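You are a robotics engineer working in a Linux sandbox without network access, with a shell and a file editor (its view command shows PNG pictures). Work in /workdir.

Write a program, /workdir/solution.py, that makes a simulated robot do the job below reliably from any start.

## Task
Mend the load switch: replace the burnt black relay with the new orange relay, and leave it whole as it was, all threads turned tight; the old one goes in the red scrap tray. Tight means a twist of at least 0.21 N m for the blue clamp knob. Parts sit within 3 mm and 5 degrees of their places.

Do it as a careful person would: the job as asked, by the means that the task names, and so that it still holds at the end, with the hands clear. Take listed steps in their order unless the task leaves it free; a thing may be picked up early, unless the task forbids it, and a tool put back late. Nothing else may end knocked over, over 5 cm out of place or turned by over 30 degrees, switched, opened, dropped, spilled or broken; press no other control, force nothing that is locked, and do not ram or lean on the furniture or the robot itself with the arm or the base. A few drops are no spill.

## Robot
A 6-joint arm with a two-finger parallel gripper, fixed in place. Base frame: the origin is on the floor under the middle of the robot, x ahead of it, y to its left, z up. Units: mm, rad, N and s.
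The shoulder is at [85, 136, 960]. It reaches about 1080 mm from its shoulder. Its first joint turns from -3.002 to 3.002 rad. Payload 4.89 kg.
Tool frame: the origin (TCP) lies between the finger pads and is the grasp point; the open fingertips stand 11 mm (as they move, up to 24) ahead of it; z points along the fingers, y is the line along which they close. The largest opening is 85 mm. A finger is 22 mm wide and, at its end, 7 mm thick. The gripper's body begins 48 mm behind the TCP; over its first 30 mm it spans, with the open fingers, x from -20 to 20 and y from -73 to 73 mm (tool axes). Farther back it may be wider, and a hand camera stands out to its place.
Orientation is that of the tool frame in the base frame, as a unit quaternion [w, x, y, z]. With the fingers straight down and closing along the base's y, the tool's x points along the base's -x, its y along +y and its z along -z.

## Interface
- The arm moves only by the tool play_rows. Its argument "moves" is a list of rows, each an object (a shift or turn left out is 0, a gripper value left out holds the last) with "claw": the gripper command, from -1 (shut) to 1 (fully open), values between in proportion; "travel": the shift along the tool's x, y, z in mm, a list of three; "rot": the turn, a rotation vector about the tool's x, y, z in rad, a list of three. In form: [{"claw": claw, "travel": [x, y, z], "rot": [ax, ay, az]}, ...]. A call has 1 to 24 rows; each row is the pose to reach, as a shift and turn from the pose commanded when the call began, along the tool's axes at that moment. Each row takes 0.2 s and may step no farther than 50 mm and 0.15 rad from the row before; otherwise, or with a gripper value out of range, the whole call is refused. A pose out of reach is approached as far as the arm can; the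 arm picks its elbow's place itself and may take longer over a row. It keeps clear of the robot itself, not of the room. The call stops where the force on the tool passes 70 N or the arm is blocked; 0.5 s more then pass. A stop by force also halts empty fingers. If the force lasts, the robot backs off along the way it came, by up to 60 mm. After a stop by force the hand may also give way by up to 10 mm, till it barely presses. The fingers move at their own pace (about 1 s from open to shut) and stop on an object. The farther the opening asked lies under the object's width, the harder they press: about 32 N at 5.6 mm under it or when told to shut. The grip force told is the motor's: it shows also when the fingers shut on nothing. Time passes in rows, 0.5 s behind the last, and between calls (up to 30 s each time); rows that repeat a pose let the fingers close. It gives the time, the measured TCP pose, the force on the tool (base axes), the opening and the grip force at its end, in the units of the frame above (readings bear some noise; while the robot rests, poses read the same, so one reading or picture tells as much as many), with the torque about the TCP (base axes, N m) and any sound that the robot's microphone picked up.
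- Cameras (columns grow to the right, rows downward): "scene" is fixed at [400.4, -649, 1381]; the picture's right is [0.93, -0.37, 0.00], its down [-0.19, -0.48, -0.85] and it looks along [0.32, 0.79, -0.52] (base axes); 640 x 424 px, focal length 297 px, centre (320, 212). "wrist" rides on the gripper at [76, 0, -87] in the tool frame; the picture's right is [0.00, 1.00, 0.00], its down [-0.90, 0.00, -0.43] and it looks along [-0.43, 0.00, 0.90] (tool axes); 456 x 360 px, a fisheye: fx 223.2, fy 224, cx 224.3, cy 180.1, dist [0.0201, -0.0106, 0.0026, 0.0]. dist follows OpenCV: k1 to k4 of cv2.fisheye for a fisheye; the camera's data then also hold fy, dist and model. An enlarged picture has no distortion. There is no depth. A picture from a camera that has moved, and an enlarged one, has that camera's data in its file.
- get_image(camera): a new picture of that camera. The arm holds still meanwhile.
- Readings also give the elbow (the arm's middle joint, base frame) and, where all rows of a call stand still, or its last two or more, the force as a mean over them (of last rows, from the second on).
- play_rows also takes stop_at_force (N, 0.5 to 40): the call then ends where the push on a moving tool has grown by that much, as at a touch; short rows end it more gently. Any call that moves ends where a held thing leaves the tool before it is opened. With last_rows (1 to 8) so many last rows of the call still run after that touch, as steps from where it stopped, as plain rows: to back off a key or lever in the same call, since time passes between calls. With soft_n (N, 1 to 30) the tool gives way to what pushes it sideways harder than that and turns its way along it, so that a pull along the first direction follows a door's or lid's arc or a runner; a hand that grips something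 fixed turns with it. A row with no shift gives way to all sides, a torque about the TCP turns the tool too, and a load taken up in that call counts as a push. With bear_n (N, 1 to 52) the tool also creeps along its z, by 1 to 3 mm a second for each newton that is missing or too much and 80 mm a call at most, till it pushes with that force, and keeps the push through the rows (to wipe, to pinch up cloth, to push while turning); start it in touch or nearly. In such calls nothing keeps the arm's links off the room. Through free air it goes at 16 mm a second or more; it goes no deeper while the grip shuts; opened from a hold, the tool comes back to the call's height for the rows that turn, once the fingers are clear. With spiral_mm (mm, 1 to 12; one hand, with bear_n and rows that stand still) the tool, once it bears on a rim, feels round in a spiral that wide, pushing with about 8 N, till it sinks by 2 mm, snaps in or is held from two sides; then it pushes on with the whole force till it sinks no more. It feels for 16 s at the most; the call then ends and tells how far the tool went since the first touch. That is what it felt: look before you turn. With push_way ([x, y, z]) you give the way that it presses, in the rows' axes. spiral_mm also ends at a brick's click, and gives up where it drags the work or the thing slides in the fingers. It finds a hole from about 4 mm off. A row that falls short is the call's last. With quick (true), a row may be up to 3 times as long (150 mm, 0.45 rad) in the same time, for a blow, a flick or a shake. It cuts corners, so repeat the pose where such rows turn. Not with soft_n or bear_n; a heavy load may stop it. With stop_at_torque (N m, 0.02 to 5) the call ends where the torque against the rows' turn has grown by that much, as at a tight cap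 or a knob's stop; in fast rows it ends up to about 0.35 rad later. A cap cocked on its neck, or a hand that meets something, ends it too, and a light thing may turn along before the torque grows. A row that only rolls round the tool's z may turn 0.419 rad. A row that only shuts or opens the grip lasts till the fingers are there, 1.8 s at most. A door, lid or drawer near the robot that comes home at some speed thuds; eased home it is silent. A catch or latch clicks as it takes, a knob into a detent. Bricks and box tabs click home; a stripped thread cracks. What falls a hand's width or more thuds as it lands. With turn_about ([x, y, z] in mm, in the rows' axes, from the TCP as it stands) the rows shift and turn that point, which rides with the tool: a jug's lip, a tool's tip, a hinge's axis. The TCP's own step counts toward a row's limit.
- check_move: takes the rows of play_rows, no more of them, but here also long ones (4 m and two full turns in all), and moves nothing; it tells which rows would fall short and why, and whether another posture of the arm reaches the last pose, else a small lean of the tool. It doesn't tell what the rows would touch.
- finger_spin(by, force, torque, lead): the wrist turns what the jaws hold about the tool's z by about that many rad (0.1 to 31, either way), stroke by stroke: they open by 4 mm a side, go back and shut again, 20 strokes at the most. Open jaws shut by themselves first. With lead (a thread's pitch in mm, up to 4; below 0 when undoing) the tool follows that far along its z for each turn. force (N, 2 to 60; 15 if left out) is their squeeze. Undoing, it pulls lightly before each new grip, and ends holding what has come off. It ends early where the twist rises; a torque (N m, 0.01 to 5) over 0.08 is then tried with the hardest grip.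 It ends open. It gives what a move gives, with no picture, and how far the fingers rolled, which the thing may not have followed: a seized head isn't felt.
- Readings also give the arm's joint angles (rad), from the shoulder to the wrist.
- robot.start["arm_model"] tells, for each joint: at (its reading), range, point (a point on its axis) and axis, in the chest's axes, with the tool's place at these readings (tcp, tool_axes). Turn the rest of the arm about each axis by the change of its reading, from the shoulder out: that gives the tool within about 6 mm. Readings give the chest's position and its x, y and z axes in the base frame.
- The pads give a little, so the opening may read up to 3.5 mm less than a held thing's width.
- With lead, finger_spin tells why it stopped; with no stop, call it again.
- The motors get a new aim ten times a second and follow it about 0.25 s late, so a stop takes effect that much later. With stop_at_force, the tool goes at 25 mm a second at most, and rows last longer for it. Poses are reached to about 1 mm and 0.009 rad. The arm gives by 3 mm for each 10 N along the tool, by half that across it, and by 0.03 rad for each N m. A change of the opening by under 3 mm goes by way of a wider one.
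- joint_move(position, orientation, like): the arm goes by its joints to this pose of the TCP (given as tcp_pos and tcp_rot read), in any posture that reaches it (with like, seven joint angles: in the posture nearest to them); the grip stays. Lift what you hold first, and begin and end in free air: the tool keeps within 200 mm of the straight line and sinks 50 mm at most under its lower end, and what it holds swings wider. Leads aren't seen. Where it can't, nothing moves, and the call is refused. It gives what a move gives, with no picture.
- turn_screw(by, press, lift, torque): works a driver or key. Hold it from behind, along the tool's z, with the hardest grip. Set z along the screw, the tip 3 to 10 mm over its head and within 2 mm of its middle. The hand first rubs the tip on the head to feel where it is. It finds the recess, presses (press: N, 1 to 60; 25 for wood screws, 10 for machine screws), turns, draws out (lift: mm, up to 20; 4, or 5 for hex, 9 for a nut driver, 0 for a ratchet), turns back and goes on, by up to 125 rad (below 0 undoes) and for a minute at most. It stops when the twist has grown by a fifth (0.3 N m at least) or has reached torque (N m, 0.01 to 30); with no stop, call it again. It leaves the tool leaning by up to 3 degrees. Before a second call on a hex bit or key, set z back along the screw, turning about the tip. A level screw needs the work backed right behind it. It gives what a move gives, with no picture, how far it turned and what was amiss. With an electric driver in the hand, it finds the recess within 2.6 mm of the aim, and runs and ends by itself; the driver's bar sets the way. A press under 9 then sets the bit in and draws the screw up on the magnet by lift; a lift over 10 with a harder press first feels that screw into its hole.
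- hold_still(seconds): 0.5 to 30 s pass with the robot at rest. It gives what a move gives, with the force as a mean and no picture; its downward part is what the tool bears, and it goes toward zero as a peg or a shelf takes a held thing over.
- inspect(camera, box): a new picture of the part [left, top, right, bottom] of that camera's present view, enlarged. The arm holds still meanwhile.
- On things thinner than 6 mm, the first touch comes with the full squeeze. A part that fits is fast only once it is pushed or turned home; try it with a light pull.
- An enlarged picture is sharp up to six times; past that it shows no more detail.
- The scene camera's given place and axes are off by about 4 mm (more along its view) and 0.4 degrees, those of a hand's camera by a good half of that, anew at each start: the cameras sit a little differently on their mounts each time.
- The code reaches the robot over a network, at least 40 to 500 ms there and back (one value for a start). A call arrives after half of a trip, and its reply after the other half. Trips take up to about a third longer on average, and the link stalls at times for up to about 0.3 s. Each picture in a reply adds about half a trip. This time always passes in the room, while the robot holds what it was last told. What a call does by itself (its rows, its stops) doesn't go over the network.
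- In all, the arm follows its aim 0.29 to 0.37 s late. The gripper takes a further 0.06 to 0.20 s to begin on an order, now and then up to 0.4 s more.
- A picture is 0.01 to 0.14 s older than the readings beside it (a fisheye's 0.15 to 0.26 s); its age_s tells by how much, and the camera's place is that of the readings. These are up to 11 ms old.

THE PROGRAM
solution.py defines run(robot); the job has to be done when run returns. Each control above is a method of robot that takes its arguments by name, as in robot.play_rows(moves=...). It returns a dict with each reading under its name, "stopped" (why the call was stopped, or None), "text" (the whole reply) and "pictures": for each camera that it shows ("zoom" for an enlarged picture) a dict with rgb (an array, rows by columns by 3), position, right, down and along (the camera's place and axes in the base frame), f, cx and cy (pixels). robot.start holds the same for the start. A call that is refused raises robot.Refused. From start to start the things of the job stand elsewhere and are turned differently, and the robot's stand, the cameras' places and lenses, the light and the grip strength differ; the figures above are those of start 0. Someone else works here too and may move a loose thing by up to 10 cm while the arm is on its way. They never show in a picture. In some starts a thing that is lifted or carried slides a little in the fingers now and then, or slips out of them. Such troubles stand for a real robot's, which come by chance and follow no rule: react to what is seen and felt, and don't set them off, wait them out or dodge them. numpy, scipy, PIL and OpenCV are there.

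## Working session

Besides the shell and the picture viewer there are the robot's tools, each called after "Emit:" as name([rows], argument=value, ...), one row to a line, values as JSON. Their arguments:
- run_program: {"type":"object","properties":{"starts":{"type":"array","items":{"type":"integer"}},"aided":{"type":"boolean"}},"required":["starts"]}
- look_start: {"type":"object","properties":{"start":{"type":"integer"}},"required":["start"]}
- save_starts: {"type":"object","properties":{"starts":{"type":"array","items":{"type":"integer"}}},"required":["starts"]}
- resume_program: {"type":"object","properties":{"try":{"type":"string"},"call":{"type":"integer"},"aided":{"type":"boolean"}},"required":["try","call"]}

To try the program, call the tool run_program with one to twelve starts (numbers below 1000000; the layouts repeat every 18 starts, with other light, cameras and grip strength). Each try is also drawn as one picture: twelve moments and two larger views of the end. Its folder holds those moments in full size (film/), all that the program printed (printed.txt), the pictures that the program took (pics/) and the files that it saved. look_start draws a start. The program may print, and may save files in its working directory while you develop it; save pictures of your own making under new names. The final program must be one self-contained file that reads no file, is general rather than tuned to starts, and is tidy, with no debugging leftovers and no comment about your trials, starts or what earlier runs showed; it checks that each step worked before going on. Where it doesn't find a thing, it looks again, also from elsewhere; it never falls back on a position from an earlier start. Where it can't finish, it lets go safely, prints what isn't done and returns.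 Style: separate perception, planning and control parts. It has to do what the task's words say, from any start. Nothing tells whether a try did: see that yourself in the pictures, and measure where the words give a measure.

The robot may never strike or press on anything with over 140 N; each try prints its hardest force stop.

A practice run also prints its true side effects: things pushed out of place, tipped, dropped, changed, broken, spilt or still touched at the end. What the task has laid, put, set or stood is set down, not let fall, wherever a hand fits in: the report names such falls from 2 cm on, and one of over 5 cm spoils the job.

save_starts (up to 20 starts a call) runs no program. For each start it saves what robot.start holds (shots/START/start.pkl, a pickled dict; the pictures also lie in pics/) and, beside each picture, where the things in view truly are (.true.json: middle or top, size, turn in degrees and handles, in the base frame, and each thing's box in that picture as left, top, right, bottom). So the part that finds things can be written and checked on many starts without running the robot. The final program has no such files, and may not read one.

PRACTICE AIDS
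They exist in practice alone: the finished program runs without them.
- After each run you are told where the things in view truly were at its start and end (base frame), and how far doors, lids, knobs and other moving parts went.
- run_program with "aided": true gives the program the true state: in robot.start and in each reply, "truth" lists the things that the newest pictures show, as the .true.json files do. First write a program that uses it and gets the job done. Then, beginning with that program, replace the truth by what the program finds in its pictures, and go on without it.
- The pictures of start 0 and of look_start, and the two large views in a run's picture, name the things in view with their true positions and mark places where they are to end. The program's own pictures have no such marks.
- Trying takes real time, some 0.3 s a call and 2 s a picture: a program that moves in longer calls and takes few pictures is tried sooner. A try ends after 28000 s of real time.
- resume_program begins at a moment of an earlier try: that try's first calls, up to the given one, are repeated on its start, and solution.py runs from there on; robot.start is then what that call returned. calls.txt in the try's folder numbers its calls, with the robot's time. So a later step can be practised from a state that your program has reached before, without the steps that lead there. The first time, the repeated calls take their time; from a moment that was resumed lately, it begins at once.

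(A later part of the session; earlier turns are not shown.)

```bash
cd /workdir; cp -r src src_v4; wc -l src/*; cat dev/build.sh; cat src/1_head.py; cat src/2_perception.py
```

```text
  204 src/1_head.py
  403 src/2_perception.py
  240 src/2b_parts.py
  289 src/3_planning.py
  160 src/4_control.py
  541 src/5_job.py
 1837 total
#!/bin/sh
# build.sh [dbg | stage 'SEED=..;DROPS=..' ]
cd /workdir; cat src/1_head.py src/2_perception.py src/2b_parts.py src/3_planning.py src/4_control.py src/5_job.py > solution.py
[ -n "$1" ] && cat dev/debug.py >> solution.py
[ "$1" = stage ] && { echo "SEED=0; P_DROP=0.5; PICS=True; TRIES=8; DROPS={}; $2" >> solution.py; cat dev/stage.py >> solution.py; }
[ -n "$3" ] && { echo "RESUME=$3" >> solution.py; cat dev/resume.py >> solution.py; }
python3 -m py_compile solution.py && wc -l solution.py
"""Replace the burnt relay of the load switch and put the switch together again.

Lengths are in mm and angles in rad. A pose is a 4x4 matrix in the base frame unless it
says otherwise. A part's origin is its middle. The switch's origin lies on the bench under
its stud, with x along the clamp bar and y toward the terminal blocks.
"""
from dataclasses import dataclass, field
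from itertools import chain, combinations, product

import cv2
import numpy as np
from scipy.optimize import least_squares
from scipy.spatial.transform import Rotation


class Trouble(Exception):
    """A step did not work out."""


class Dropped(Trouble):
    """The held part has left the fingers."""


# ======================================================================================
# Geometry
# ======================================================================================

def frame(point=(0, 0, 0), turn=(0, 0, 0)):
    pose = np.eye(4)
    pose[:3, :3] = Rotation.from_rotvec(turn).as_matrix()
    pose[:3, 3] = point
    return pose


def level(point, yaw=0.0):
    return frame(point, (0, 0, yaw))


def pointing_down(point, yaw):
    """Tool pose with the fingers straight down and the camera on the side of yaw."""
    return level(point, yaw) @ frame(turn=(np.pi, 0, 0))


def place(pose, points):
    return np.asarray(points, float) @ pose[:3, :3].T + pose[:3, 3]


def spot(pose):
    return pose[:3, 3].copy()


def yaw_of(pose):
    return np.arctan2(pose[1, 0], pose[0, 0])


def turn_of(pose):
    return Rotation.from_matrix(pose[:3, :3]).as_rotvec()


def raised(pose, rise):
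    return frame((0, 0, rise)) @ pose


def at_height(pose, z):
    return raised(pose, z - pose[2, 3])


def swung(pose, centre, turn):
    """The pose turned about a point, by a rotation vector in base axes."""
    return frame(centre, turn) @ frame(-np.asarray(centre)) @ pose


def inverse(pose):
    return np.linalg.inv(pose)


def length(vectors):
    return np.linalg.norm(vectors, axis=-1)


def wrap(angle):
    return (angle + np.pi) % (2 * np.pi) - np.pi


def best(pairs):
    """Of pairs of a score and a thing, the one with the highest score."""
    return max(pairs, key=lambda pair: pair[0])


def circle(count):
    angles = np.arange(count) * 2 * np.pi / count
    return np.stack([np.cos(angles), np.sin(angles), np.zeros(count)], 1)


def box_corners(size):
    signs = [(x, y, z) for x in (-1, 1) for y in (-1, 1) for z in (-1, 1)]
    return np.array(signs) * np.asarray(size) / 2


def box_points(size, spacing=10):
    steps = [np.linspace(-side / 2, side / 2, int(side / spacing) + 2) for side in size]
    return np.stack(np.meshgrid(*steps), -1).reshape(-1, 3)


# ======================================================================================
# The things of the job
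# ======================================================================================

@dataclass(frozen=True)
class Part:
    name: str
    size: tuple
    colour: str = None
    foot: float = 0.0
    bevel: float = 0.0
    collar: float = 0.0
    is_round: bool = False

    @property
    def height(self):
        return self.size[2]

    @property
    def hull(self):
        if not self.is_round:
            return box_corners(self.size)
        rim = circle(32) * self.size[0] / 2
        return np.vstack([rim + (0, 0, side * self.height / 2) for side in (-1, 1)])

    @property
    def coloured_hull(self):
        """The hull as it looks: with its bevels, and with its foot narrowed or left out."""
        corners = self.hull
        if self.bevel:
            corners = np.vstack([corners - np.sign(corners) * (1 - axis) * self.bevel
                                 for axis in np.eye(3)])
        body = np.maximum(corners, (-np.inf, -np.inf, self.foot - self.height / 2))
        collar = circle(32) * self.collar - (0, 0, self.height / 2)
        return np.vstack([body, collar]) if self.collar else body

    def block(self, pose):
        """A level box round the part: its pose and size."""
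        box = level(spot(pose), yaw_of(pose))
        return box, np.ptp(place(inverse(box) @ pose, self.hull), axis=0)


KNOB = Part('knob', (30, 30, 17), 'blue', foot=4.5, collar=9.7, is_round=True)
BAR = Part('clamp bar', (174, 18, 10))
NEW_RELAY = Part('new relay', (21, 27, 35), 'orange', foot=6.2, bevel=0.65)
BURNT_RELAY = Part('burnt relay', (21, 27, 35), 'burnt', foot=6.2, bevel=0.65)

BENCH_HEIGHT = 800
HOUSING = (180, 104, 34)
SOCKETS, SOCKET_DEPTH = (-56, -23, 23, 56), 7
BAR_SEAT, KNOB_SEAT, THREAD_START, STUD_TOP = 69, 79, 85, 91
THREAD_PITCH, THREAD_LENGTH = 1.0, THREAD_START - KNOB_SEAT
BAR_HOLES, HOLE_RADIUS = (-80, 0, 80), 3.75
KNOB_BORE = 3.45
SCREW_RADIUS = 2.2
TERMINAL_SCREWS = np.array([(x, 38, 43.2) for x in SOCKETS])
CORNER_SCREWS = np.array([(x, y, 34.5) for x in (-82, 82) for y in (-44, 44)])
SCREWS = np.vstack([TERMINAL_SCREWS, CORNER_SCREWS])
TRAY_FLOOR, TRAY_WALL = 4, 8
FINGER_WIDTH, FINGERTIP, OPEN_FINGERTIP = 22.0, 23.5, 11.0
CAMERA_MOUNT = np.array([76.0, 0.0, -87.0])


@dataclass
class Switch:
    """Where the switch is, which socket is to be mended and which parts are on."""
    pose: np.ndarray
    socket: float = None
    knob_lift: float = 0.0
    mounted: set = field(default_factory=lambda: {KNOB, BAR, BURNT_RELAY})

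    @property
    def bench(self):
        return self.pose[2, 3]

    def point(self, x=0.0, y=0.0, z=0.0):
        return place(self.pose, (x, y, z))

    def seat(self, part, lift=0.0):
        """The part's pose on the switch, or that much above it."""
        x, z = {KNOB: (0, KNOB_SEAT), BAR: (0, BAR_SEAT)}.get(part, (self.socket, HOUSING[2]))
        return self.pose @ frame((x, 0, z + lift + part.height / 2))

    def relays(self):
        """The poses of the relays in their sockets."""
        filled = self.mounted & {BURNT_RELAY, NEW_RELAY}
        return [self.pose @ frame((x, 0, HOUSING[2] + NEW_RELAY.height / 2))
                for x in SOCKETS if filled or x != self.socket]

    def blocks(self):
        """The switch as boxes, each a pose and a size."""
        frame_parts = [(0, 0, HOUSING), (0, 0, (7, 7, STUD_TOP))]
        frame_parts += [(x, 0, (7, 7, THREAD_START)) for x in BAR_HOLES[::2]]
        frame_parts += [(x, y, (16, 13, z)) for x, y, z in TERMINAL_SCREWS]
        frame_parts += [(x, 0, (25, 31, HOUSING[2] + SOCKET_DEPTH)) for x in SOCKETS]
        return ([(self.pose @ frame((x, y, size[2] / 2)), size) for x, y, size in frame_parts]
                + [(pose, NEW_RELAY.size) for pose in self.relays()]
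                + [(self.seat(part), part.size) for part in self.mounted & {KNOB, BAR}])


# ======================================================================================
# Perception
# ======================================================================================

# Hue, its tolerance (degrees) and least saturation, each in shade and in glare.
COLOURS = {
    'blue': ((218, 215), (22, 22), (0.45, 0.3)),
    'green': ((128, 128), (35, 35), (0.28, 0.2)),
    'red': ((357, 359), (13, 13), (0.45, 0.3)),
    'orange': ((29, 36), (15, 22), (0.55, 0.1)),
}


def white_balance(rgb):
    """Channel gains that make the greys of a wide picture neutral."""
    pixels = rgb.reshape(-1, 3).astype(float)
    mean = pixels.mean(1)
    greys = pixels[(mean > 40) & (mean < 220) & (np.ptp(pixels, axis=1) < 0.35 * mean)]
    if len(greys) < 100:
        return np.ones(3)
    return 1 / np.median(greys / greys.mean(1, keepdims=True), 0)


def coloured_pixels(rgb, colour):
    h, s, v = cv2.split(cv2.cvtColor(cv2.GaussianBlur(rgb, (0, 0), 0.7), cv2.COLOR_RGB2HSV))
    hue, tolerance, saturation = (np.interp(v, (150, 235), ends) for ends in COLOURS[colour])
    return (abs((h - hue + 180) % 360 - 180) < tolerance) & (s > saturation) & (s * v > 22)


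def burnt_pixels(rgb):
    """Where the picture is dull brown, as against its own dull greys."""
    red, green, blue = cv2.split(np.log(cv2.GaussianBlur(rgb, (0, 0), 1.0) + 8))
    redder, yellower = red - green, green - blue
    dull = (red < np.log(150)) & (abs(redder) < 0.6) & (abs(yellower) < 0.5)
    grey = dull & (red > np.log(30)) & (abs(redder + yellower) < 0.08)
    if grey.mean() > 0.1:
        redder, yellower = redder - np.median(redder[grey]), yellower - np.median(yellower[grey])
    brown = dull & (redder > 0.03) & (yellower > 0.01) & (redder + yellower > 0.06)
    brown = cv2.morphologyEx(brown.astype(np.uint8), cv2.MORPH_OPEN, np.ones((5, 5)))
    return cv2.morphologyEx(brown, cv2.MORPH_CLOSE, np.ones((5, 5)))


class View:
    """A white-balanced picture and the camera that took it."""

    def __init__(self, picture, gains, tool=None, offset=(0, 0, 0)):
        rgb = picture['rgb'].astype(np.float32)
        unclipped = np.clip((255 - rgb.max(2, keepdims=True)) / 40, 0, 1)
        self.rgb = (rgb * (1 + (gains - 1) * unclipped)).astype(np.float32)
        self.size = np.array(rgb.shape[1::-1])
        self.focal = np.array([picture['f'], picture.get('fy', picture['f'])], float)
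        self.centre = np.array([picture['cx'], picture['cy']], float)
        self.dist = picture['dist'] if picture.get('model') == 'fisheye' else None
        self.tool = tool
        self.given = frame(np.asarray(picture['position']) - offset)
        self.given[:3, :3] = np.stack([picture[axis] for axis in ('right', 'down', 'along')], 1)
        self.camera = self.given
        self.masks = {}

    def remount(self, error):
        """Allow for the hand camera's mounting error, a shift and a turn in tool axes."""
        axes = self.tool[:3, :3]
        turned = swung(self.given, spot(self.given), axes @ error[3:])
        self.camera = frame(axes @ error[:3]) @ turned
        return self

    def _distort(self, angle):
        return angle * (1 + sum(k * angle ** (2 * i + 2) for i, k in enumerate(self.dist)))

    def project(self, points):
        local = (np.asarray(points, float) - self.camera[:3, 3]) @ self.camera[:3, :3]
        flat, depth = local[..., :2], local[..., 2:]
        if self.dist is None:
            return self.centre + self.focal * flat / np.maximum(depth, 1e-3)
        radius = np.maximum(length(flat)[..., None], 1e-9)
        angle = np.minimum(np.arctan2(radius, depth), 1.6)
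        return self.centre + self.focal * flat / radius * self._distort(angle)

    def on_level(self, pixels, z):
        """Where the pixels' rays meet the height z."""
        flat = (np.asarray(pixels, float) - self.centre) / self.focal
        depth = np.ones_like(flat[..., :1])
        if self.dist is not None:
            angle = radius = np.maximum(length(flat)[..., None], 1e-9)
            for _ in range(4):
                angle = angle + radius - self._distort(angle)
            flat, depth = flat / radius * np.sin(angle), np.cos(angle)
        rays = np.concatenate([flat, depth], -1) @ self.camera[:3, :3].T
        origin = spot(self.camera)
        return origin + rays * (z - origin[2]) / np.minimum(rays[..., 2:], -1e-3)

    def shows(self, pixels, margin=0):
        return np.all((pixels >= margin) & (pixels <= self.size - 1 - margin), -1)

    def mask(self, colour):
        if colour not in self.masks:
            fits = burnt_pixels(self.rgb) if colour == 'burnt' else coloured_pixels(self.rgb, colour)
            self.masks[colour] = fits.astype(np.float32)
        return self.masks[colour]

    def share(self, colour, points):
        """The share of the points that are seen in this colour."""
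        pixels = self.project(points).reshape(1, -1, 2)
        return float((sample(self.mask(colour), pixels) * self.shows(pixels)).mean())

    def outline(self, pose, hull):
        """The outline of a convex body in the picture."""
        return cv2.convexHull(self.project(place(pose, hull)).astype(np.float32))[:, 0]

    def blobs(self, colour, least=6, without=()):
        """Convex outlines, in pixels, of the patches of this colour outside the given outlines."""
        mask = self.mask(colour).astype(np.uint8)
        for outline in without:
            cv2.fillConvexPoly(mask, np.rint(outline).astype(np.int32), 0)
        contours, _ = cv2.findContours(mask, cv2.RETR_EXTERNAL, cv2.CHAIN_APPROX_SIMPLE)
        hulls = [cv2.convexHull(contour)[:, 0].astype(np.float32) for contour in contours]
        return [hull for hull in hulls if cv2.contourArea(hull) >= least]


def sample(image, pixels):
    return cv2.remap(image, pixels.astype(np.float32), None, cv2.INTER_LINEAR,
                     borderMode=cv2.BORDER_REPLICATE)


def plane_grid(pose, span, scale):
    """Points on the pose's xy plane out to span, scale of them per mm."""
    half = int(span * scale)
    x, y = np.meshgrid(*[np.arange(-half, half + 1) / scale] * 2)
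    return place(pose, np.stack([x, y, np.zeros_like(x)], -1))


def middle(polygon):
    moments = cv2.moments(polygon)
    return np.array([moments['m10'], moments['m01']]) / max(moments['m00'], 1e-9)


def summit(values):
    """Offset of a parabola's top from the middle one of three values."""
    left, centre, right = values
    return np.clip(0.5 * (left - right) / np.minimum(left - 2 * centre + right, -1e-9), -1, 1)


# ---- Flat outlines -------------------------------------------------------------------

def ring(radius, count=48):
    """Points and normals of a circle."""
    return circle(count) * radius, circle(count)


def rectangle(size, spacing):
    """Points and normals of a rectangle."""
    half, pieces = np.array([size[0], size[1], 0]) / 2, []
    for axis in (0, 1):
        for side in (-1, 1):
            normal, run = side * np.eye(3)[axis], np.eye(3)[1 - axis]
            steps = np.arange(1 - half[1 - axis], half[1 - axis] - 0.9, spacing)
            pieces.append((normal * half + steps[:, None] * run, np.tile(normal, (len(steps), 1))))
    return joined(pieces)


def joined(outlines):
    return tuple(np.vstack(column) for column in zip(*outlines))


def bar_outline():
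    """Points and normals of the bar's top face and its holes, about that face's middle."""
    points, normals = ring(HOLE_RADIUS, 32)
    return joined([rectangle(BAR.size, 1.0)] + [(points + (x, 0, 0), normals) for x in BAR_HOLES])


def edge_field(view, grid):
    """Edge directions over a grid of points as doubled angles, alike for weak and strong edges."""
    pixels = view.project(grid)
    image = cv2.GaussianBlur(np.sqrt(sample(view.rgb, pixels) + 4), (0, 0), 1.2)
    gradient = (cv2.Sobel(image, -1, 1, 0) + 1j * cv2.Sobel(image, -1, 0, 1)) / 8
    doubled = (gradient ** 2).sum(-1) * view.shows(pixels)
    doubled /= abs(doubled) + 0.02
    return np.dstack([doubled.real, doubled.imag]).astype(np.float32)


def match_outline(view, pose, outline, span, scale, turns=(0.0,)):
    """Slide and turn a flat outline over the pose's plane. Gives a score up to 1 and the pose."""
    points, normals = outline
    half = int(length(points).max() * scale) + 7
    edges = edge_field(view, plane_grid(pose, span + half / scale, scale))
    matches = [(0.0, pose)]
    for turn in turns:
        cells = place(level((0, 0, 0), turn), points)[:, :2] * scale + half
        doubled = 2 * (np.arctan2(normals[:, 1], normals[:, 0]) + turn)
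        template = np.zeros((2 * half + 1, 2 * half + 1, 2), np.float32)
        np.add.at(template, tuple(np.rint(cells).astype(int).T[::-1]),
                  np.stack([np.cos(doubled), np.sin(doubled)], 1) / len(points))
        scores = cv2.matchTemplate(edges, cv2.GaussianBlur(template, (0, 0), 1.3), cv2.TM_CCORR)
        row, column = np.add(np.unravel_index(scores[1:-1, 1:-1].argmax(),
                                              np.subtract(scores.shape, 2)), 1)
        cell = np.array([column + summit(scores[row, column - 1:column + 2]),
                         row + summit(scores[row - 1:row + 2, column])])
        shift = (cell - (len(scores) - 1) / 2) / scale
        matches.append((float(scores[row, column]), pose @ level((*shift, 0), turn)))
    return best(matches)


# ---- Fitting poses to edges ----------------------------------------------------------

def solve_pose(start, axes, spread, misfit):
    """The pose near start with the least robust misfit; spread is the prior in the given axes."""
    def moved(step):
        step = step * spread
        return frame(axes @ step[:3]) @ swung(start, spot(start), axes @ step[3:])

    def residuals(step):
        errors = misfit(moved(step))
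        return np.concatenate([np.sign(errors) * np.sqrt(np.log1p(errors ** 2)), step])

    return moved(least_squares(residuals, np.zeros(6), max_nfev=25).x)


def silhouette(view, pose, hull, spacing=5):
    """Points of a convex body on its outline in the picture, and the outline's normals."""
    pixels = view.project(place(pose, hull))
    order = cv2.convexHull(pixels.astype(np.float32), returnPoints=False).ravel()
    points, normals = [], []
    for a, b in zip(order, np.roll(order, -1)):
        run = pixels[b] - pixels[a]
        count = int(np.clip(length(run) / spacing, 1, 80))
        normal = np.array([run[1], -run[0]]) / max(length(run), 1e-9)
        points.append(hull[a] + (np.arange(count)[:, None] + 0.5) / count * (hull[b] - hull[a]))
        normals.append(np.tile(normal * np.sign(normal @ (pixels[a] - pixels.mean(0))), (count, 1)))
    return np.vstack(points), np.vstack(normals)


def seen_hull(view, pose, part):
    """The coloured hull, less the corners that lie behind a dark foot which faces the camera."""
    hull, eye = part.coloured_hull, place(inverse(pose), spot(view.camera))
    facing = (np.sign(hull[:, :2]) * eye[:2] > np.array(part.size[:2]) / 2).any(1)
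    return hull[facing] if not part.collar and eye[2] < -part.height / 2 and facing.any() else hull


def inner_edges(view, pose, part):
    """Points and normals of the edges on the part's top or bottom, within its silhouette."""
    eye = place(inverse(pose), spot(view.camera))
    side = np.sign(eye[2])
    points, normals = (ring(part.size[0] / 2 - 0.3, 64) if part.is_round
                       else rectangle(np.subtract(part.size, part.bevel), 1.0))
    points[:, 2] = side * (part.height - part.bevel) / 2 + part.foot * (side < 0)
    sight = (eye - points) / length(eye - points)[:, None]
    creased = ((sight * normals).sum(1) > 0.25) & (side * sight[:, 2] > 0.3)
    creased &= side > 0 or part.is_round
    edges = [(points[creased], normals[creased])]
    if part.is_round and side * sight[0, 2] > 0.25:
        for points, normals in [ring(KNOB_BORE, 24)] + [ring(part.collar)] * bool(side < 0):
            edges.append((points + (0, 0, side * part.height / 2), normals))
    return joined(edges)


def visible_edges(view, pose, part):
    """Points on the edges by which the part is fitted, and their normals in the picture."""
    points, normals = bar_outline() if part is BAR else inner_edges(view, pose, part)
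    points = points + (0, 0, BAR.height / 2 * (part is BAR))
    run = (view.project(place(pose, points + np.cross(normals, (0, 0, 0.1))))
           - view.project(place(pose, points)))
    inner = (points, run[:, ::-1] * (1, -1) / np.maximum(length(run), 1e-9)[:, None])
    return inner if part is BAR else joined([inner, silhouette(view, pose, seen_hull(view, pose, part))])


def find_edges(view, pixels, normals, reach, colour):
    """The best edge along each normal: its pixel, and whether there is one."""
    offsets = np.arange(-reach - 1, reach + 1.1, 0.5)
    lines = pixels[:, None] + offsets[:, None] * normals[:, None]
    across = normals[:, None]
    smooth = cv2.GaussianBlur(view.rgb, (0, 0), 1.0)
    step = length(sample(smooth, lines + 0.75 * across) - sample(smooth, lines - 0.75 * across))
    merit = np.sqrt(step) * np.exp(-0.7 * (offsets / reach) ** 2) * view.shows(lines, 2)
    merit[:, 1:-1] *= (step[:, 1:-1] >= np.maximum(step[:, :-2], step[:, 2:])) & (step[:, 1:-1] > 5)
    if colour:
        merit *= sample(view.mask(colour), lines - 4 * across)
        merit *= 1 - 0.6 * sample(view.mask(colour), lines + 4 * across)
    rows, peak = np.arange(len(pixels)), merit[:, 1:-1].argmax(1) + 1
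    shift = offsets[peak] + 0.5 * summit([step[rows, peak + i] for i in (-1, 0, 1)])
    return pixels + shift[:, None] * normals, merit[rows, peak] > 0.5


def fit_part(view, part, guess, axes, spread, reaches=(16, 8, 4, 3), start=None, hidden=None):
    """Fit the part's edges to the picture. Gives the share of edges found and the pose."""
    pose, support = guess if start is None else start, 0.0
    for reach in reaches:
        points, normals = visible_edges(view, pose, part)
        if hidden:
            shown = ~hidden(place(pose, points))
            points, normals = points[shown], normals[shown]
        edges, found = find_edges(view, view.project(place(pose, points)), normals, reach,
                                  part.colour)
        if found.sum() < 10:
            return 0.0, guess

        def misfit(trial):
            errors = ((view.project(place(trial, points)) - edges) * normals).sum(1)
            return errors[found] / max(reach / 3, 1)

        pose = solve_pose(guess, axes, spread, misfit)
        support = (abs(misfit(pose)) < 1.5).sum() / len(points)
    return support, pose


# ---- The switch ----------------------------------------------------------------------

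def switch_hints(view):
    """Places in a far picture where something knob-like stands among orange, likeliest first."""
    hints = []
    for blob in view.blobs('blue', 2):
        rim = view.on_level(blob, BENCH_HEIGHT + THREAD_START)
        centre = rim.mean(0)
        if length(rim - centre).max() < 60 and length(centre[:2]) < 1150:
            around = plane_grid(level(centre - (0, 0, 30)), 65, 0.5)
            orange = view.share('orange', around)
            if orange > 0.01:
                hints.append((min(orange, 0.1) + view.share('red', plane_grid(
                    at_height(level(centre), BENCH_HEIGHT), 300, 0.1)), centre))
    return [centre for _, centre in sorted(hints, key=lambda hint: -hint[0])]


def socket_colours(view, switch):
    """For each socket, how much of a relay's top there looks orange beside the bar."""
    strips = np.array([(x, y, BAR_SEAT - 1) for x in range(-7, 8, 2) for y in (-11.5, 11.5)])
    return np.array([view.share('orange', place(switch, strips + (x, 0, 0))) for x in SOCKETS])


def spot_switch(view, bench):
    """Rough pose of the switch from its row of green terminals, or None."""
    greens = [view.on_level(middle(blob), bench + TERMINAL_SCREWS[0, 2])
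              for blob in sorted(view.blobs('green'), key=cv2.contourArea)[-20:]]
    tops = (TERMINAL_SCREWS[:, None] + circle(8) * 4).reshape(-1, 3)
    knob = circle(8) * 9 + (0, 0, KNOB_SEAT + KNOB.height)
    guesses = [(1.0, None)]
    for first, second, (i, j) in product(greens, greens, combinations(range(len(SOCKETS)), 2)):
        run = second - first
        if abs(length(run) - (SOCKETS[j] - SOCKETS[i])) > 4:
            continue
        pose = (level((first + second) / 2, np.arctan2(run[1], run[0]))
                @ frame(-TERMINAL_SCREWS[[i, j]].mean(0)))
        green = view.share('green', place(pose, tops))
        others = socket_colours(view, pose).mean() + view.share('blue', place(pose, knob))
        if green > 0.45:
            guesses.append((green + min(others, 1.0) + 0.001 * length(run), pose))
    return best(guesses)[1]


def find_screws(view, switch, span):
    """The switch's screws that are seen: their places on the switch, and their pixels."""
    points, pixels = [], []
    for screw in SCREWS:
        guess = switch @ frame(screw)
        if view.shows(view.project(spot(guess)), 8):
            score, found = match_outline(view, guess, ring(SCREW_RADIUS, 96), span, 8)
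            if score > 0.42:
                points.append(screw)
                pixels.append(view.project(spot(found)))
    return np.reshape(points, (-1, 3)), np.reshape(pixels, (-1, 2))


def fit_switch(view, guess):
    """The switch's pose on the bench from the screws near their guessed places, or None."""
    points, pixels = find_screws(view, guess, 6)
    if len(points) < 3:
        return None

    def misfit(pose):
        return (view.project(place(pose, points)) - pixels).ravel() / 0.7

    pose = solve_pose(guess, np.eye(3), np.array([20, 20, 0.01, 1e-5, 1e-5, 0.2]), misfit)
    good = length(misfit(pose).reshape(-1, 2)) < 2.5
    if good.sum() < max(3, 0.6 * len(points)):
        return None
    return pose


def calibrate(views, guess):
    """The switch's pose and the hand camera's mounting error from views from several sides."""
    rough = [spot_switch(view, guess[2, 3]) for view in views]
    sightings = [find_screws(view, guess if pose is None else pose, 7)
                 for view, pose in zip(views, rough)]
    if sum(len(points) >= 4 for points, _ in sightings) < 3:
        raise Trouble('too few of the switch\'s screws are seen')
    spread = np.array([20, 20, 2, 0.2, 2, 2, 2, 0.004, 0.004, 0.004])

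    def unpack(step):
        values = step * spread
        return guess @ level(values[:3], values[3]), values[4:]

    def misfit(step):
        pose, error = unpack(step)
        return np.concatenate([(view.remount(error).project(place(pose, points)) - pixels).ravel()
                               for view, (points, pixels) in zip(views, sightings)]) / 0.3

    step = np.zeros(len(spread))
    for loss in ('soft_l1', 'cauchy'):
        step = least_squares(lambda step: np.concatenate([misfit(step), step]), step,
                             loss=loss, f_scale=2).x
    if np.percentile(abs(misfit(step)), 75) > 3:
        raise Trouble('the views of the switch do not agree')
    return unpack(step)
```

```bash
cd /workdir; cat src/2b_parts.py; cat src/3_planning.py
```

```text
# ---- Loose parts ---------------------------------------------------------------------

RESTING_SPREAD = np.array([30, 30, 2, 1e-5, 1e-5, 0.5])
TILTED_SPREAD = np.array([30, 30, 4, 0.25, 0.25, 0.5])
LEANING_BAR_SPREAD = np.array([30, 30, 8, 1e-5, 0.1, 0.5])
HELD_SPREAD = np.array([4, 0.7, 2, 0.004, 0.05, 0.006])


def resting_turns(part):
    """The ways in which the part can rest on a level surface, but for a quarter turn about z."""
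    quarters = [(0, 0, 0), (2, 0, 0), (1, 0, 0), (-1, 0, 0), (0, 1, 0), (0, -1, 0)]
    return [level((0, 0, 0), yaw) @ frame(turn=np.multiply(turn, np.pi / 2))
            for turn in quarters[:4 if part.is_round else 6]
            for yaw in (0, np.pi / 2)[:1 if part.is_round and turn[0] % 2 == 0 else 2]]


def underside(part, pose):
    return place(pose, part.hull)[:, 2].min()


def is_upright(pose):
    return pose[2, 2] > 0.97


def overlap(view, part, pose, blob):
    """Shared area over joint area of the part's outline and a blob."""
    outline = view.outline(pose, seen_hull(view, pose, part))
    shared, _ = cv2.intersectConvexConvex(outline, blob)
    return shared / max(cv2.contourArea(outline) + cv2.contourArea(blob) - shared, 1e-9)


def resting_guesses(view, part, blob, floor):
    """For each way to rest on the floor, the overlap and the pose that best explain a blob."""
    guesses, centre = [], middle(blob)
    for rest in resting_turns(part):
        z = floor - underside(part, rest)
        point, trials = view.on_level(centre, z), []
        for yaw in np.arange(0, np.pi / 2, np.pi / 16):
            pose = level(point, yaw) @ rest
            shown = middle(view.outline(pose, seen_hull(view, pose, part)))
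            pose = frame(point - view.on_level(shown, z)) @ pose
            trials.append((overlap(view, part, pose, blob), pose))
        guesses.append(best(trials))
    return guesses


def floors(view, pixel, switch):
    """The heights of the bench or the switch's parts on which a thing seen there may rest."""
    heights, on_bench = set(), True
    for pose, size in switch.blocks():
        top = pose[2, 3] + size[2] / 2
        if np.all(abs(place(inverse(pose), view.on_level(pixel, top + 12)))[:2]
                  < np.array(size[:2]) / 2 + 6):
            heights.add(round(top))
        on_bench &= np.any(abs(place(inverse(pose), view.on_level(pixel, switch.bench + 12)))
                           > np.array(size) / 2)
    return [switch.bench + TRAY_FLOOR / 4] * bool(on_bench) + sorted(heights)


def candidates(view, part, switch):
    """Blobs that may be the loose part, each with the height of what it would rest on."""
    relays = [view.outline(pose, NEW_RELAY.hull * 1.12) for pose in switch.relays()]
    for blob in view.blobs(part.colour, 25, relays if part is NEW_RELAY else ()):
        for floor in floors(view, middle(blob), switch):
            rim = view.on_level(blob, floor + 12).astype(np.float32)
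            if (250 < cv2.contourArea(rim[:, :2].copy()) < 3200
                    and length(rim[0] - switch.point()) < 550):
                yield blob, floor


def spot_part(view, part, switch):
    """Rough poses of what may be the loose part in a wide picture, likeliest first."""
    guesses = [best(resting_guesses(view, part, blob, floor))
               for blob, floor in candidates(view, part, switch)]
    guesses = [(score * view.share(part.colour, place(pose, part.hull * 0.6)), pose)
               for score, pose in guesses]
    return [pose for score, pose in sorted(guesses, key=lambda guess: -guess[0]) if score > 0.4]


def foot_cue(view, part, pose):
    """Up to 1 if the picture bears out the part's foot: a dark block, or a collar's rim."""
    eye = place(inverse(pose), spot(view.camera))
    if part.collar:
        if eye[2] > -0.5 * length(eye):
            return 0.5
        rim = view.project(place(pose, circle(48) * part.collar - (0, 0, part.height / 2)))
        outward = rim - rim.mean(0)
        return find_edges(view, rim, outward / length(outward)[:, None], 3, None)[1].mean()
    foot = box_points((*np.subtract(part.size[:2], 3), part.foot - 2), 2)
    pixels = view.project(place(pose, foot + (0, 0, (part.foot - part.height) / 2)))
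    shade = np.log(sample(view.rgb, pixels[None])[0].max(1) + 10)
    body = view.outline(pose, part.coloured_hull)
    shown = [eye[2] < -part.height / 2 or cv2.pointPolygonTest(body, tuple(pixel), True) < -2
             for pixel in pixels]
    if sum(shown) < 10:
        return 0.5
    return np.clip(np.log(np.percentile(view.rgb.max(2), 25) + 10) - np.median(shade[shown]), 0, 0.5) * 2


def fit_resting(view, part, switch):
    """The pose of a coloured part that rests, flat or leaning, in a close picture, or None."""
    def fitted(guess, blob, spread):
        support, pose = fit_part(view, part, guess, np.eye(3), spread)
        merit = 0.5 * support + 2 * overlap(view, part, pose, blob) + 0.2 * foot_cue(view, part, pose)
        return merit + 0.03 * is_upright(pose) - 0.08 * abs(pose[2, 3] - guess[2, 3]) / spread[2], pose

    guesses = [(guess, blob) for blob, floor in candidates(view, part, switch)
               for score, guess in resting_guesses(view, part, blob, floor) if score > 0.55]
    fits = [(1.85, None)] + [fitted(guess, blob, RESTING_SPREAD) for guess, blob in guesses]
    if max(merit for merit, _ in fits) < 2.3:
        tilted = [fitted(raised(guess, 4), blob, TILTED_SPREAD) for guess, blob in guesses]
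        fits += [(merit - 0.15, pose) for merit, pose in tilted]
    return best(fits)[1]


def slide_bar(view, guess, span, turn):
    """Score and pose of the bar's best match in the guess's plane, within span and turn of it."""
    to_top, turns = frame((0, 0, BAR.height / 2)), np.arange(-turn, turn + 1e-6, 0.02)
    score, top = match_outline(view, guess @ to_top, bar_outline(), span, 1, turns)
    return score, top @ inverse(to_top)


def bar_lookalikes(view, pose, bench):
    """Poses of a bar, flat or leaning, that lies on the same line in the picture."""
    ends = view.project(place(pose, [(x, 0, BAR.height / 2) for x in BAR_HOLES[::2]]))
    for heights in product(np.linspace(0, BAR_SEAT, 5) + bench + BAR.height, repeat=2):
        first, last = (view.on_level(end, z) for end, z in zip(ends, heights))
        x, y, z = last - first
        yield (level((first + last) / 2, np.arctan2(y, x))
               @ frame(turn=(0, -np.arcsin(z / np.ptp(BAR_HOLES)), 0))
               @ frame((0, 0, -BAR.height / 2)))


def fit_bar(view, guesses, span, turn):
    """The exact pose of a bar that lies near one of the guesses, or None."""
    score, pose = best(slide_bar(view, guess, span, turn) for guess in guesses)
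    spread = RESTING_SPREAD if pose[2, 2] > 0.999 else LEANING_BAR_SPREAD
    support, pose = fit_part(view, BAR, pose, pose[:3, :3], spread, (5, 3, 2))
    return pose if score > 0.1 and support > 0.6 else None


def spot_bar(view, around, switch):
    """The bar's pose in a wide picture, on the bench or on the switch, as a list of one or none."""
    _, rough = best(slide_bar(view, level((*around[:2], switch.bench + z + BAR.height / 2)),
                              150, np.pi / 2) for z in (0, HOUSING[2], BAR_SEAT))
    pose = fit_bar(view, bar_lookalikes(view, rough, switch.bench), 20, 0.04)
    return [] if pose is None else [pose]


def refit(view, part, pose):
    """The part's exact pose if it still lies about there, else None."""
    if part is BAR:
        return fit_bar(view, [pose], 8, 0.06)
    support, found = fit_part(view, part, pose, np.eye(3), RESTING_SPREAD)
    return found if support > 0.5 else None


def fit_held(view, part, grip, gap):
    """The held part's pose in the tool frame, sought about the earlier one. None if unclear."""
    def in_pads(points):
        x, y, z = place(inverse(view.tool), points).T
        return (abs(x) < 12) & (abs(y) > gap / 2 - 1) & (z < 25)

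    guess, axes = view.tool @ grip, view.tool[:3, :3]
    reaches = (8, 4, 2, 2) if part is BAR else (16, 8, 4, 3)
    found, least = None, 0.5
    for x, z, pitch in ((0, 0, 0), (0, 5, 0), (4, 0, 0), (-4, 0, 0), (0, 0, 0.12), (0, 0, -0.12)):
        start = frame(axes @ (x, 0, z)) @ swung(guess, spot(view.tool), axes[:, 1] * pitch)
        support, pose = fit_part(view, part, guess, axes, HELD_SPREAD, reaches, start, in_pads)
        if support > least:
            found, least = inverse(view.tool) @ pose, support + 0.03
        if support > 0.8:
            break
    return found


# ---- The bench -----------------------------------------------------------------------

class RoomMap:
    """For points on the bench, the distance to the rim of a free area."""

    SCALE, SPAN = 0.5, 420

    def __init__(self, pose, free):
        self.pose = pose
        self.distance = cv2.distanceTransform(free.astype(np.uint8), cv2.DIST_L2, 5) / self.SCALE

    def __call__(self, points):
        cells = (place(inverse(self.pose), points)[..., :2] + self.SPAN) * self.SCALE
        return sample(self.distance, cells.reshape(1, -1, 2)).reshape(cells.shape[:-1])


def bare_bench(view, switch):
    """Map of the bare bench between the switch's back and the bench's front edge."""
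    grid = plane_grid(switch, RoomMap.SPAN, RoomMap.SCALE)
    x, y, _ = np.moveaxis(place(inverse(switch), grid), -1, 0)
    pixels = view.project(grid)
    shade = cv2.GaussianBlur(np.log(sample(view.rgb, pixels) + 30), (0, 0), 0.8)
    slope = np.hypot(cv2.Sobel(shade, -1, 1, 0), cv2.Sobel(shade, -1, 0, 1)).max(2) / 8
    free = (slope < 0.07) & (np.ptp(shade, axis=2) < 0.2) & view.shows(pixels, 3)
    free &= (y < HOUSING[1] / 2) & ((abs(x) > HOUSING[0] / 2) | (y < -HOUSING[1] / 2))
    faint_edges = (slope > 0.025) & (y < -HOUSING[1] / 2 - 25) & (y > -230)
    lines = cv2.HoughLines(faint_edges.astype(np.uint8), 1, np.pi / 720, 120)
    if lines is not None:
        offset, angle = lines.reshape(-1, 2)[0]
        rows, columns = np.indices(free.shape)
        side = columns * np.cos(angle) + rows * np.sin(angle) - offset
        free &= side * side[len(side) // 2, len(side) // 2] > 0
    return RoomMap(switch, free)


def red_tray(view, switch):
    """The scrap tray as a box about the middle of its floor, a pose and a size, or None."""
    trays = [(0, None)]
    for blob in view.blobs('red', 100):
        rim = view.on_level(blob, switch.bench + TRAY_FLOOR)[:, :2].astype(np.float32)
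        centre, size, angle = cv2.minAreaRect(rim)
        pose = level((*centre, switch.bench + TRAY_FLOOR), np.radians(angle))
        if 5000 < cv2.contourArea(rim) < 24000 and length(spot(pose) - switch.point()) < 450:
            trays.append((cv2.contourArea(rim), (pose, (*size, 2 * TRAY_WALL))))
    return best(trays)[1]


def tray_points(tray, margin, spacing):
    """Points on the tray's floor that lie this far within its rim, from the middle outward."""
    pose, size = tray
    points = np.unique(box_points(np.maximum(np.subtract(size, 2 * margin), 0), spacing), axis=0)
    return place(pose, points[np.argsort(length(points))])


def holds_scrap(view, tray):
    """Whether something dark of a relay's size lies well inside the tray."""
    pixels = view.project(tray_points(tray, 10, 1))[None]
    fingers = view.project(place(view.tool, (FINGER_WIDTH / 2, 0, OPEN_FINGERTIP)))
    shown = view.shows(pixels) & (pixels[..., 1] < fingers[1] - 3)
    brightness = sample(view.rgb, pixels).max(2)
    dull = sample(view.mask('red') + view.mask('blue'), pixels) < 0.5
    return (shown & dull & (brightness < 0.75 * np.median(brightness))).sum() > 300


# ======================================================================================
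# Planning
# ======================================================================================

PAD_REACH = 10.0
LEAST_SPARE, MOST_SPARE = 6.0, 13.0
LEAST_LEAN, MOST_LEAN = -0.61, 0.96
TURN_STEP = 0.125


class Reach:
    """The arm's kinematics: which tool poses it reaches, and which way the wrist must roll."""

    MARGIN = np.array([0.05, 0.05, 0.0, 0.2, 0.05, 0.05, 0.05])

    def __init__(self, start):
        model = start['arm_model']
        chest = frame(start['chest position'])
        chest[:3, :3] = np.transpose(start['chest axes'])
        tool = frame(model['tcp'])
        tool[:3, :3] = np.transpose(model['tool_axes'])
        self.home, self.tool = np.array(model['at']), chest @ tool
        self.limits = np.array(model['range'])
        self.points = place(chest, model['point'])
        self.axes = np.array(model['axis']) @ chest[:3, :3].T

    def _forward(self, angles):
        chain, points, axes = np.eye(4), [], []
        for point, axis, angle in zip(self.points, self.axes, angles - self.home):
            points.append(place(chain, point))
            axes.append(chain[:3, :3] @ axis)
            chain = chain @ swung(np.eye(4), point, axis * angle)
        tool = chain @ self.tool
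        return tool, np.hstack([np.cross(axes, spot(tool) - points) / 500, axes]).T

    def bearing(self, point):
        """Direction from the robot's first axis to a point."""
        return np.arctan2(*(point - self.points[0])[1::-1])

    def solve(self, goal):
        """Joint angles for the pose in the arm's present posture, or None."""
        angles = self.home.copy()
        swivel = wrap(self.bearing(spot(goal)) - self.bearing(spot(self.tool)))
        angles[0] += swivel
        angles[-1] += wrap(yaw_of(self.tool) + swivel - yaw_of(goal))
        for _ in range(20):
            tool, jacobian = self._forward(angles)
            error = np.concatenate([(spot(goal) - spot(tool)) / 500, turn_of(goal @ inverse(tool))])
            if length(error) < 1e-3:
                angles[-1] = wrap(angles[-1])
                low, high = self.limits[:, 0] + self.MARGIN, self.limits[:, 1] - self.MARGIN
                return angles if np.all((angles >= low) & (angles <= high)) else None
            step = jacobian.T @ np.linalg.solve(jacobian @ jacobian.T + 1e-4 * np.eye(6), error)
            angles += step / max(1, abs(step).max() / 0.4)
        return None

    def allows(self, *poses):
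        return all(self.solve(pose) is not None for pose in poses)

    def leanings(self, pose):
        """The pose, and then with the fingers leaning outward more and more to gain reach."""
        axis = level((0, 0, 0), self.bearing(spot(pose)))[:3, 1]
        return [swung(pose, spot(pose), -axis * lean) for lean in np.arange(0, 0.61, 0.05)]

    def viewpoint(self, pose):
        """A pose in reach from which the camera sees much the same."""
        inward = -level((0, 0, 0), self.bearing(spot(pose)))[:3, 0]
        for distance in range(0, 400, 20):
            for leaned in self.leanings(frame(inward * distance) @ pose)[:7]:
                for roll in (0, 0.25, -0.25):
                    if self.allows(leaned @ level((0, 0, 0), roll)):
                        return leaned @ level((0, 0, 0), roll)
        raise Trouble('a viewpoint is out of reach')

    def hover(self, pose, load, height):
        """A pose in reach over this one, with the load's points no lower than the height."""
        for leaned in self.leanings(pose):
            lifted = raised(leaned, max(0, height - place(leaned, load)[:, 2].min()))
            if self.allows(lifted):
                return lifted
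        raise Trouble('a way over the switch is out of reach')

    def turning(self, start, angles, goal):
        """The lean and the roll that lead to the goal, with the wrist rolling the way that is free."""
        relative, final = inverse(start) @ goal, self.solve(goal)
        roll = np.arctan2(relative[1, 0] - relative[0, 1], relative[0, 0] + relative[1, 1])
        if final is not None:
            needed = (final[-1] - angles[-1]) - (final[0] - angles[0])
            roll = needed + wrap(roll - needed)
        return turn_of(relative @ level((0, 0, 0), -roll)), roll

    def way(self, start, angles, goal, step, via=()):
        """Poses a step apart on straight lines from the start through the points to the goal."""
        lean, roll = self.turning(start, angles, goal)
        corners = np.array([spot(start), *via, spot(goal)])
        marks = np.cumsum([0, *length(np.diff(corners, axis=0)) + 1e-6])
        count = int(max(marks[-1] / step, (abs(roll) + length(lean)) / TURN_STEP)) + 1
        poses = []
        for part in np.arange(1, count + 1) / count:
            poses.append(start @ frame(turn=lean * part) @ level((0, 0, 0), roll * part))
            poses[-1][:3, 3] = [np.interp(part * marks[-1], marks, axis) for axis in corners.T]
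        return poses


def hand_points(gap):
    """Points on the fingers, the gripper's body and the camera, in the tool frame."""
    finger = [(FINGER_WIDTH / 2, y, z) for y in (0, 7.5) for z in np.linspace(FINGERTIP, -8, 5)]
    finger += [(8, 13, z) for z in (16, 8, 0, -8)]
    finger += [(19, 6, -15), (19, 13, -15), (13, 21, -21), (13, 29, -20), (13, 35, -23),
               (13, 38, -35)]
    body = [(20, 25, -48), (20, 50, -48), (20, 73, -48), (20, 73, -78), (40, 20, -110),
            (45, 20, -170)]
    profile = np.vstack([np.add(finger, (0, gap / 2, 0)), body])
    camera = list(product((55, 78, 100), (-22, 0, 22), (-65, -95)))
    return np.vstack([profile * (x, y, 1) for x in np.linspace(-1, 1, 5) for y in (-1, 1)] + [camera])


def clearance(points, blocks):
    """Least distance of the points from the blocks."""
    return min((abs(place(inverse(pose), points)) - np.array(size) / 2).max(1).min()
               for pose, size in blocks)


def front_lane(switch, start, goal):
    """Points by which a part leaves or enters the row of relays: in front of it, not over it."""
    def leaving(here, there):
        if abs(here[0]) > 90 or abs(here[1]) > 20 or (abs(there[0]) < 110 and there[1] > -40):
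            return []
        corner = [np.clip(there[0], -120, 120)] * bool(there[1] > -40)
        return [switch.point(x, -40) for x in [here[0], *corner]]

    here, there = place(inverse(switch.pose), [start, goal])
    return [(*point[:2], start[2]) for point in leaving(here, there) + leaving(there, here)[::-1]]


def rise_to_pass(points, blocks, bench):
    """How far the points must rise to be clear over the bench and the blocks under them."""
    rise = bench + 20 - points[:, 2].min()
    for pose, size in blocks:
        over = np.all(abs(place(inverse(pose), points))[:, :2] < np.array(size[:2]) / 2 + 6, 1)
        if over.any():
            rise = max(rise, pose[2, 3] + size[2] / 2 + 9 - points[over, 2].min())
    return rise


def keep_low(poses, load, blocks, bench):
    """The way through the poses at the least height at which the load passes over everything."""
    needs = [pose[2, 3] + rise_to_pass(place(pose, load), blocks, bench) for pose in poses]
    way = [poses[0]]
    for index, pose in enumerate(poses):
        last, pose = way[-1], at_height(pose, max(needs[max(index - 1, 0):index + 2]))
        heights = np.linspace(last[2, 3], pose[2, 3], int(abs(pose[2, 3] - last[2, 3]) / 20) + 2)
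        way += [at_height(last if z > last[2, 3] else pose, z) for z in heights[1:-1]] + [pose]
    return way[1:]


def width_across(part, pose, tool):
    return np.ptp(place(inverse(tool) @ pose, part.hull)[:, 1])


def grasp(part, pose, yaw, lean=0.0, to_turn=False):
    """Tool pose for gripping the part where it lies, the fingertips just off what it rests on.

    A positive lean lifts the camera's side. If the part is to be given a quarter turn, the
    fingertips also keep clear of the face that it will then rest on."""
    def offset(direction, lean, least):
        tips = PAD_REACH * np.cos(lean) + FINGER_WIDTH / 2 * abs(np.sin(lean))
        return direction * max(least, tips + 2 - (part.hull @ pose[:3, :3].T @ direction).max())

    point = spot(pose) + offset(np.array([0, 0, 1]), lean, 2 if to_turn else 6)
    if to_turn:
        point += offset(-np.sign(lean) * level(point, yaw)[:3, 0], np.pi / 2 - abs(lean), 2)
    return pointing_down(point, yaw) @ frame(turn=(0, lean, 0)) @ frame((0, 0, PAD_REACH - FINGERTIP))


def grasp_options(part, pose):
    """Ways to grip the part on flat sides, each a cost in further handling and a tool pose."""
    up = pose[:3, 2]
    if part.is_round and abs(up[2]) > 0.7:
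        headings = [(0, yaw) for yaw in np.arange(0, 2 * np.pi, np.pi / 12)]
    elif part.is_round:
        headings = [(5 * (i % 2 == 1), np.arctan2(up[1], up[0]) + i * np.pi / 2) for i in range(4)]
    else:
        headings = [(cost, np.arctan2(pose[1, axis], pose[0, axis]) + side * np.pi / 2)
                    for axis, cost in ((1, 0), (0, 5), (2, 10)) for side in (-1, 1)
                    if abs(pose[2, axis]) < 0.5 and part.size[axis] < 60]
    toppled = part in (KNOB, NEW_RELAY) and up[2] < 0.7
    shifts = (0, 15, -15, 30, -30, 50, -50, 65, -65, 76, -76) if part is BAR else (0, 5, -5)
    for cost, yaw in headings:
        along = pose[:3, 0] if part is BAR else level((0, 0, 0), yaw)[:3, 0]
        for lean, shift in product((0, 0.2, -0.2, 0.35, -0.35, 0.5, -0.5), shifts):
            yield (cost + 10 * toppled + 5 * bool(lean) + 5 * abs(lean) + 2 * bool(shift)
                   + abs(shift) / 8, grasp(part, frame(along * shift) @ pose, yaw, lean))
        for lean in (LEAST_LEAN, MOST_LEAN) if toppled else ():
            if up[2] < -0.7 or -np.sign(lean) * up[:2] @ (np.cos(yaw), np.sin(yaw)) > 0.7:
                yield cost, grasp(part, pose, yaw, lean, to_turn=True)


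def plan_grasp(part, pose, reach, blocks, liked_yaw):
    """The handiest grasp that is in reach and keeps the hand off the obstacles, or None."""
    options = []
    for cost, tool in grasp_options(part, pose):
        hand = place(tool, hand_points(width_across(part, pose, tool) + LEAST_SPARE))
        room = min(clearance(hand + (0, 0, rise), blocks) for rise in (0, 12))
        if room > 0:
            options.append((cost + abs(wrap(yaw_of(tool) - liked_yaw)) + 20 / (room + 1), tool))
    options.sort(key=lambda option: option[0])
    return next((tool for _, tool in options if reach.allows(raised(tool, 35), tool)), None)


def plan_push(bar, switch, reach, blocks):
    """Start and end for the shut fingers that push a hemmed-in bar lengthwise out of its corner."""
    beside = [(pose, size) for pose, size in blocks if pose[2, 3] + size[2] / 2 > bar[2, 3]]
    pushes = [(-np.inf, None)]
    for way, side in product((-1, 1), repeat=2):
        tools = [pointing_down(place(bar, (way * x, side * 4, FINGERTIP - 2.5)),
                               yaw_of(bar) + side * np.pi / 2) for x in np.linspace(-108, -48, 7)]
        pushed = place(bar, box_points(BAR.size) + (way * 50, 0, 0))
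        hand = np.vstack([place(tool, hand_points(0)) for tool in tools])
        if reach.allows(raised(tools[0], 35), tools[0], tools[-1]):
            room = min(clearance(hand, beside), 3) + 3 * min(clearance(pushed, beside), 0)
            outward = length(pushed.mean(0) - switch.point())
            pushes.append((room + outward / 100, tools[::6]))
    return best(pushes)[1]


def squeezed(part, grip):
    """The part's pose in the tool frame once the pads have centred and squared it."""
    across = grip[1, :3]
    if part.is_round and abs(across[2]) < 0.7:
        face = across * (1, 1, 0)
    else:
        face = across * (abs(across) == abs(across).max())
    grip = swung(grip, spot(grip), np.cross(grip[:3, :3] @ face / length(face), (0, 1, 0)))
    return frame((0, -grip[1, 3], 0)) @ grip


def is_fit_to_mount(part, grip):
    """Whether the part hangs upright in the fingers, and they close across the switch's bar."""
    up = abs(grip[2, 2]) if part is BAR else -grip[2, 2]
    return up > 0.99 and abs(grip[0, 3]) < 9 and (part.is_round or abs(grip[1, 1]) > 0.9)


def resting_pose(part, grip, yaw):
    """The held part resting on the origin, as nearly upright as the hand can put it."""
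    x, y, z = grip[:3, 2]
    leans = wrap(np.arctan2(x, -z) + np.array([0, 1, -1, 2]) * np.pi / 2) * (abs(y) < 0.7)
    lean = leans[(leans > LEAST_LEAN - 0.15) & (leans < MOST_LEAN + 0.15)][0]
    pose = pointing_down((0, 0, 0), yaw) @ frame(turn=(0, lean, 0)) @ grip
    pose[:3, 3] -= (*pose[:2, 3], underside(part, pose))
    return pose


def plan_parking(part, grip, room, blocks, reach, yaw, liked):
    """A pose on the bare bench for the held part, near the liked point, with room for the hand."""
    points = place(room.pose, [(x, y, 0) for x in range(-240, 241, 8) for y in range(-160, 41, 4)])
    spine = np.linspace(-1, 1, 15)[:, None] * (BAR.size[0] / 2 - 9, 0, 0) * (part is BAR)
    spare = np.min([room(points + shift) for shift in place(level((0, 0, 0), yaw), spine)], 0)
    spare -= part.size[1] / 2
    cost = length((points - liked)[:, :2]) - 8 * np.minimum(spare, 32)
    body = np.vstack([spine + corner for corner in part.hull.clip(-18, 18)])
    hand = place(inverse(grip), hand_points(part.size[1] + MOST_SPARE))
    for index in [i for i in np.argsort(cost) if spare[i] > 10][:600]:
        for heading in (yaw, yaw + np.pi):
            pose = frame(points[index]) @ resting_pose(part, grip, heading)
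            tool = pose @ inverse(grip)
            if (clearance(place(pose, body), blocks) > 18 and clearance(place(pose, hand), blocks) > 8
                    and reach.allows(raised(tool, 50), tool)):
                return pose
    raise Trouble(f'there is no free place for the {part.name}')


def plan_scrapping(tray, grip, reach, yaw):
    """A pose for the held burnt relay well inside the tray and in reach."""
    points = tray_points(tray, 28, 8)
    for heading, point in product((yaw, reach.bearing(points[0]) + np.pi - 0.5), points):
        tool = frame(point) @ resting_pose(BURNT_RELAY, grip, heading) @ inverse(grip)
        if reach.allows(raised(tool, 50), tool):
            return tool @ grip
    raise Trouble('the scrap tray is out of reach')


def tool_for(part, target, grip, liked_yaw):
    """Tool pose that brings the held part to its seat, using the part's symmetry."""
    off = wrap(liked_yaw - yaw_of(target @ inverse(grip)))
    turn = off if part.is_round else np.pi * round(off / np.pi)
    return target @ level((0, 0, 0), turn) @ inverse(grip)
```

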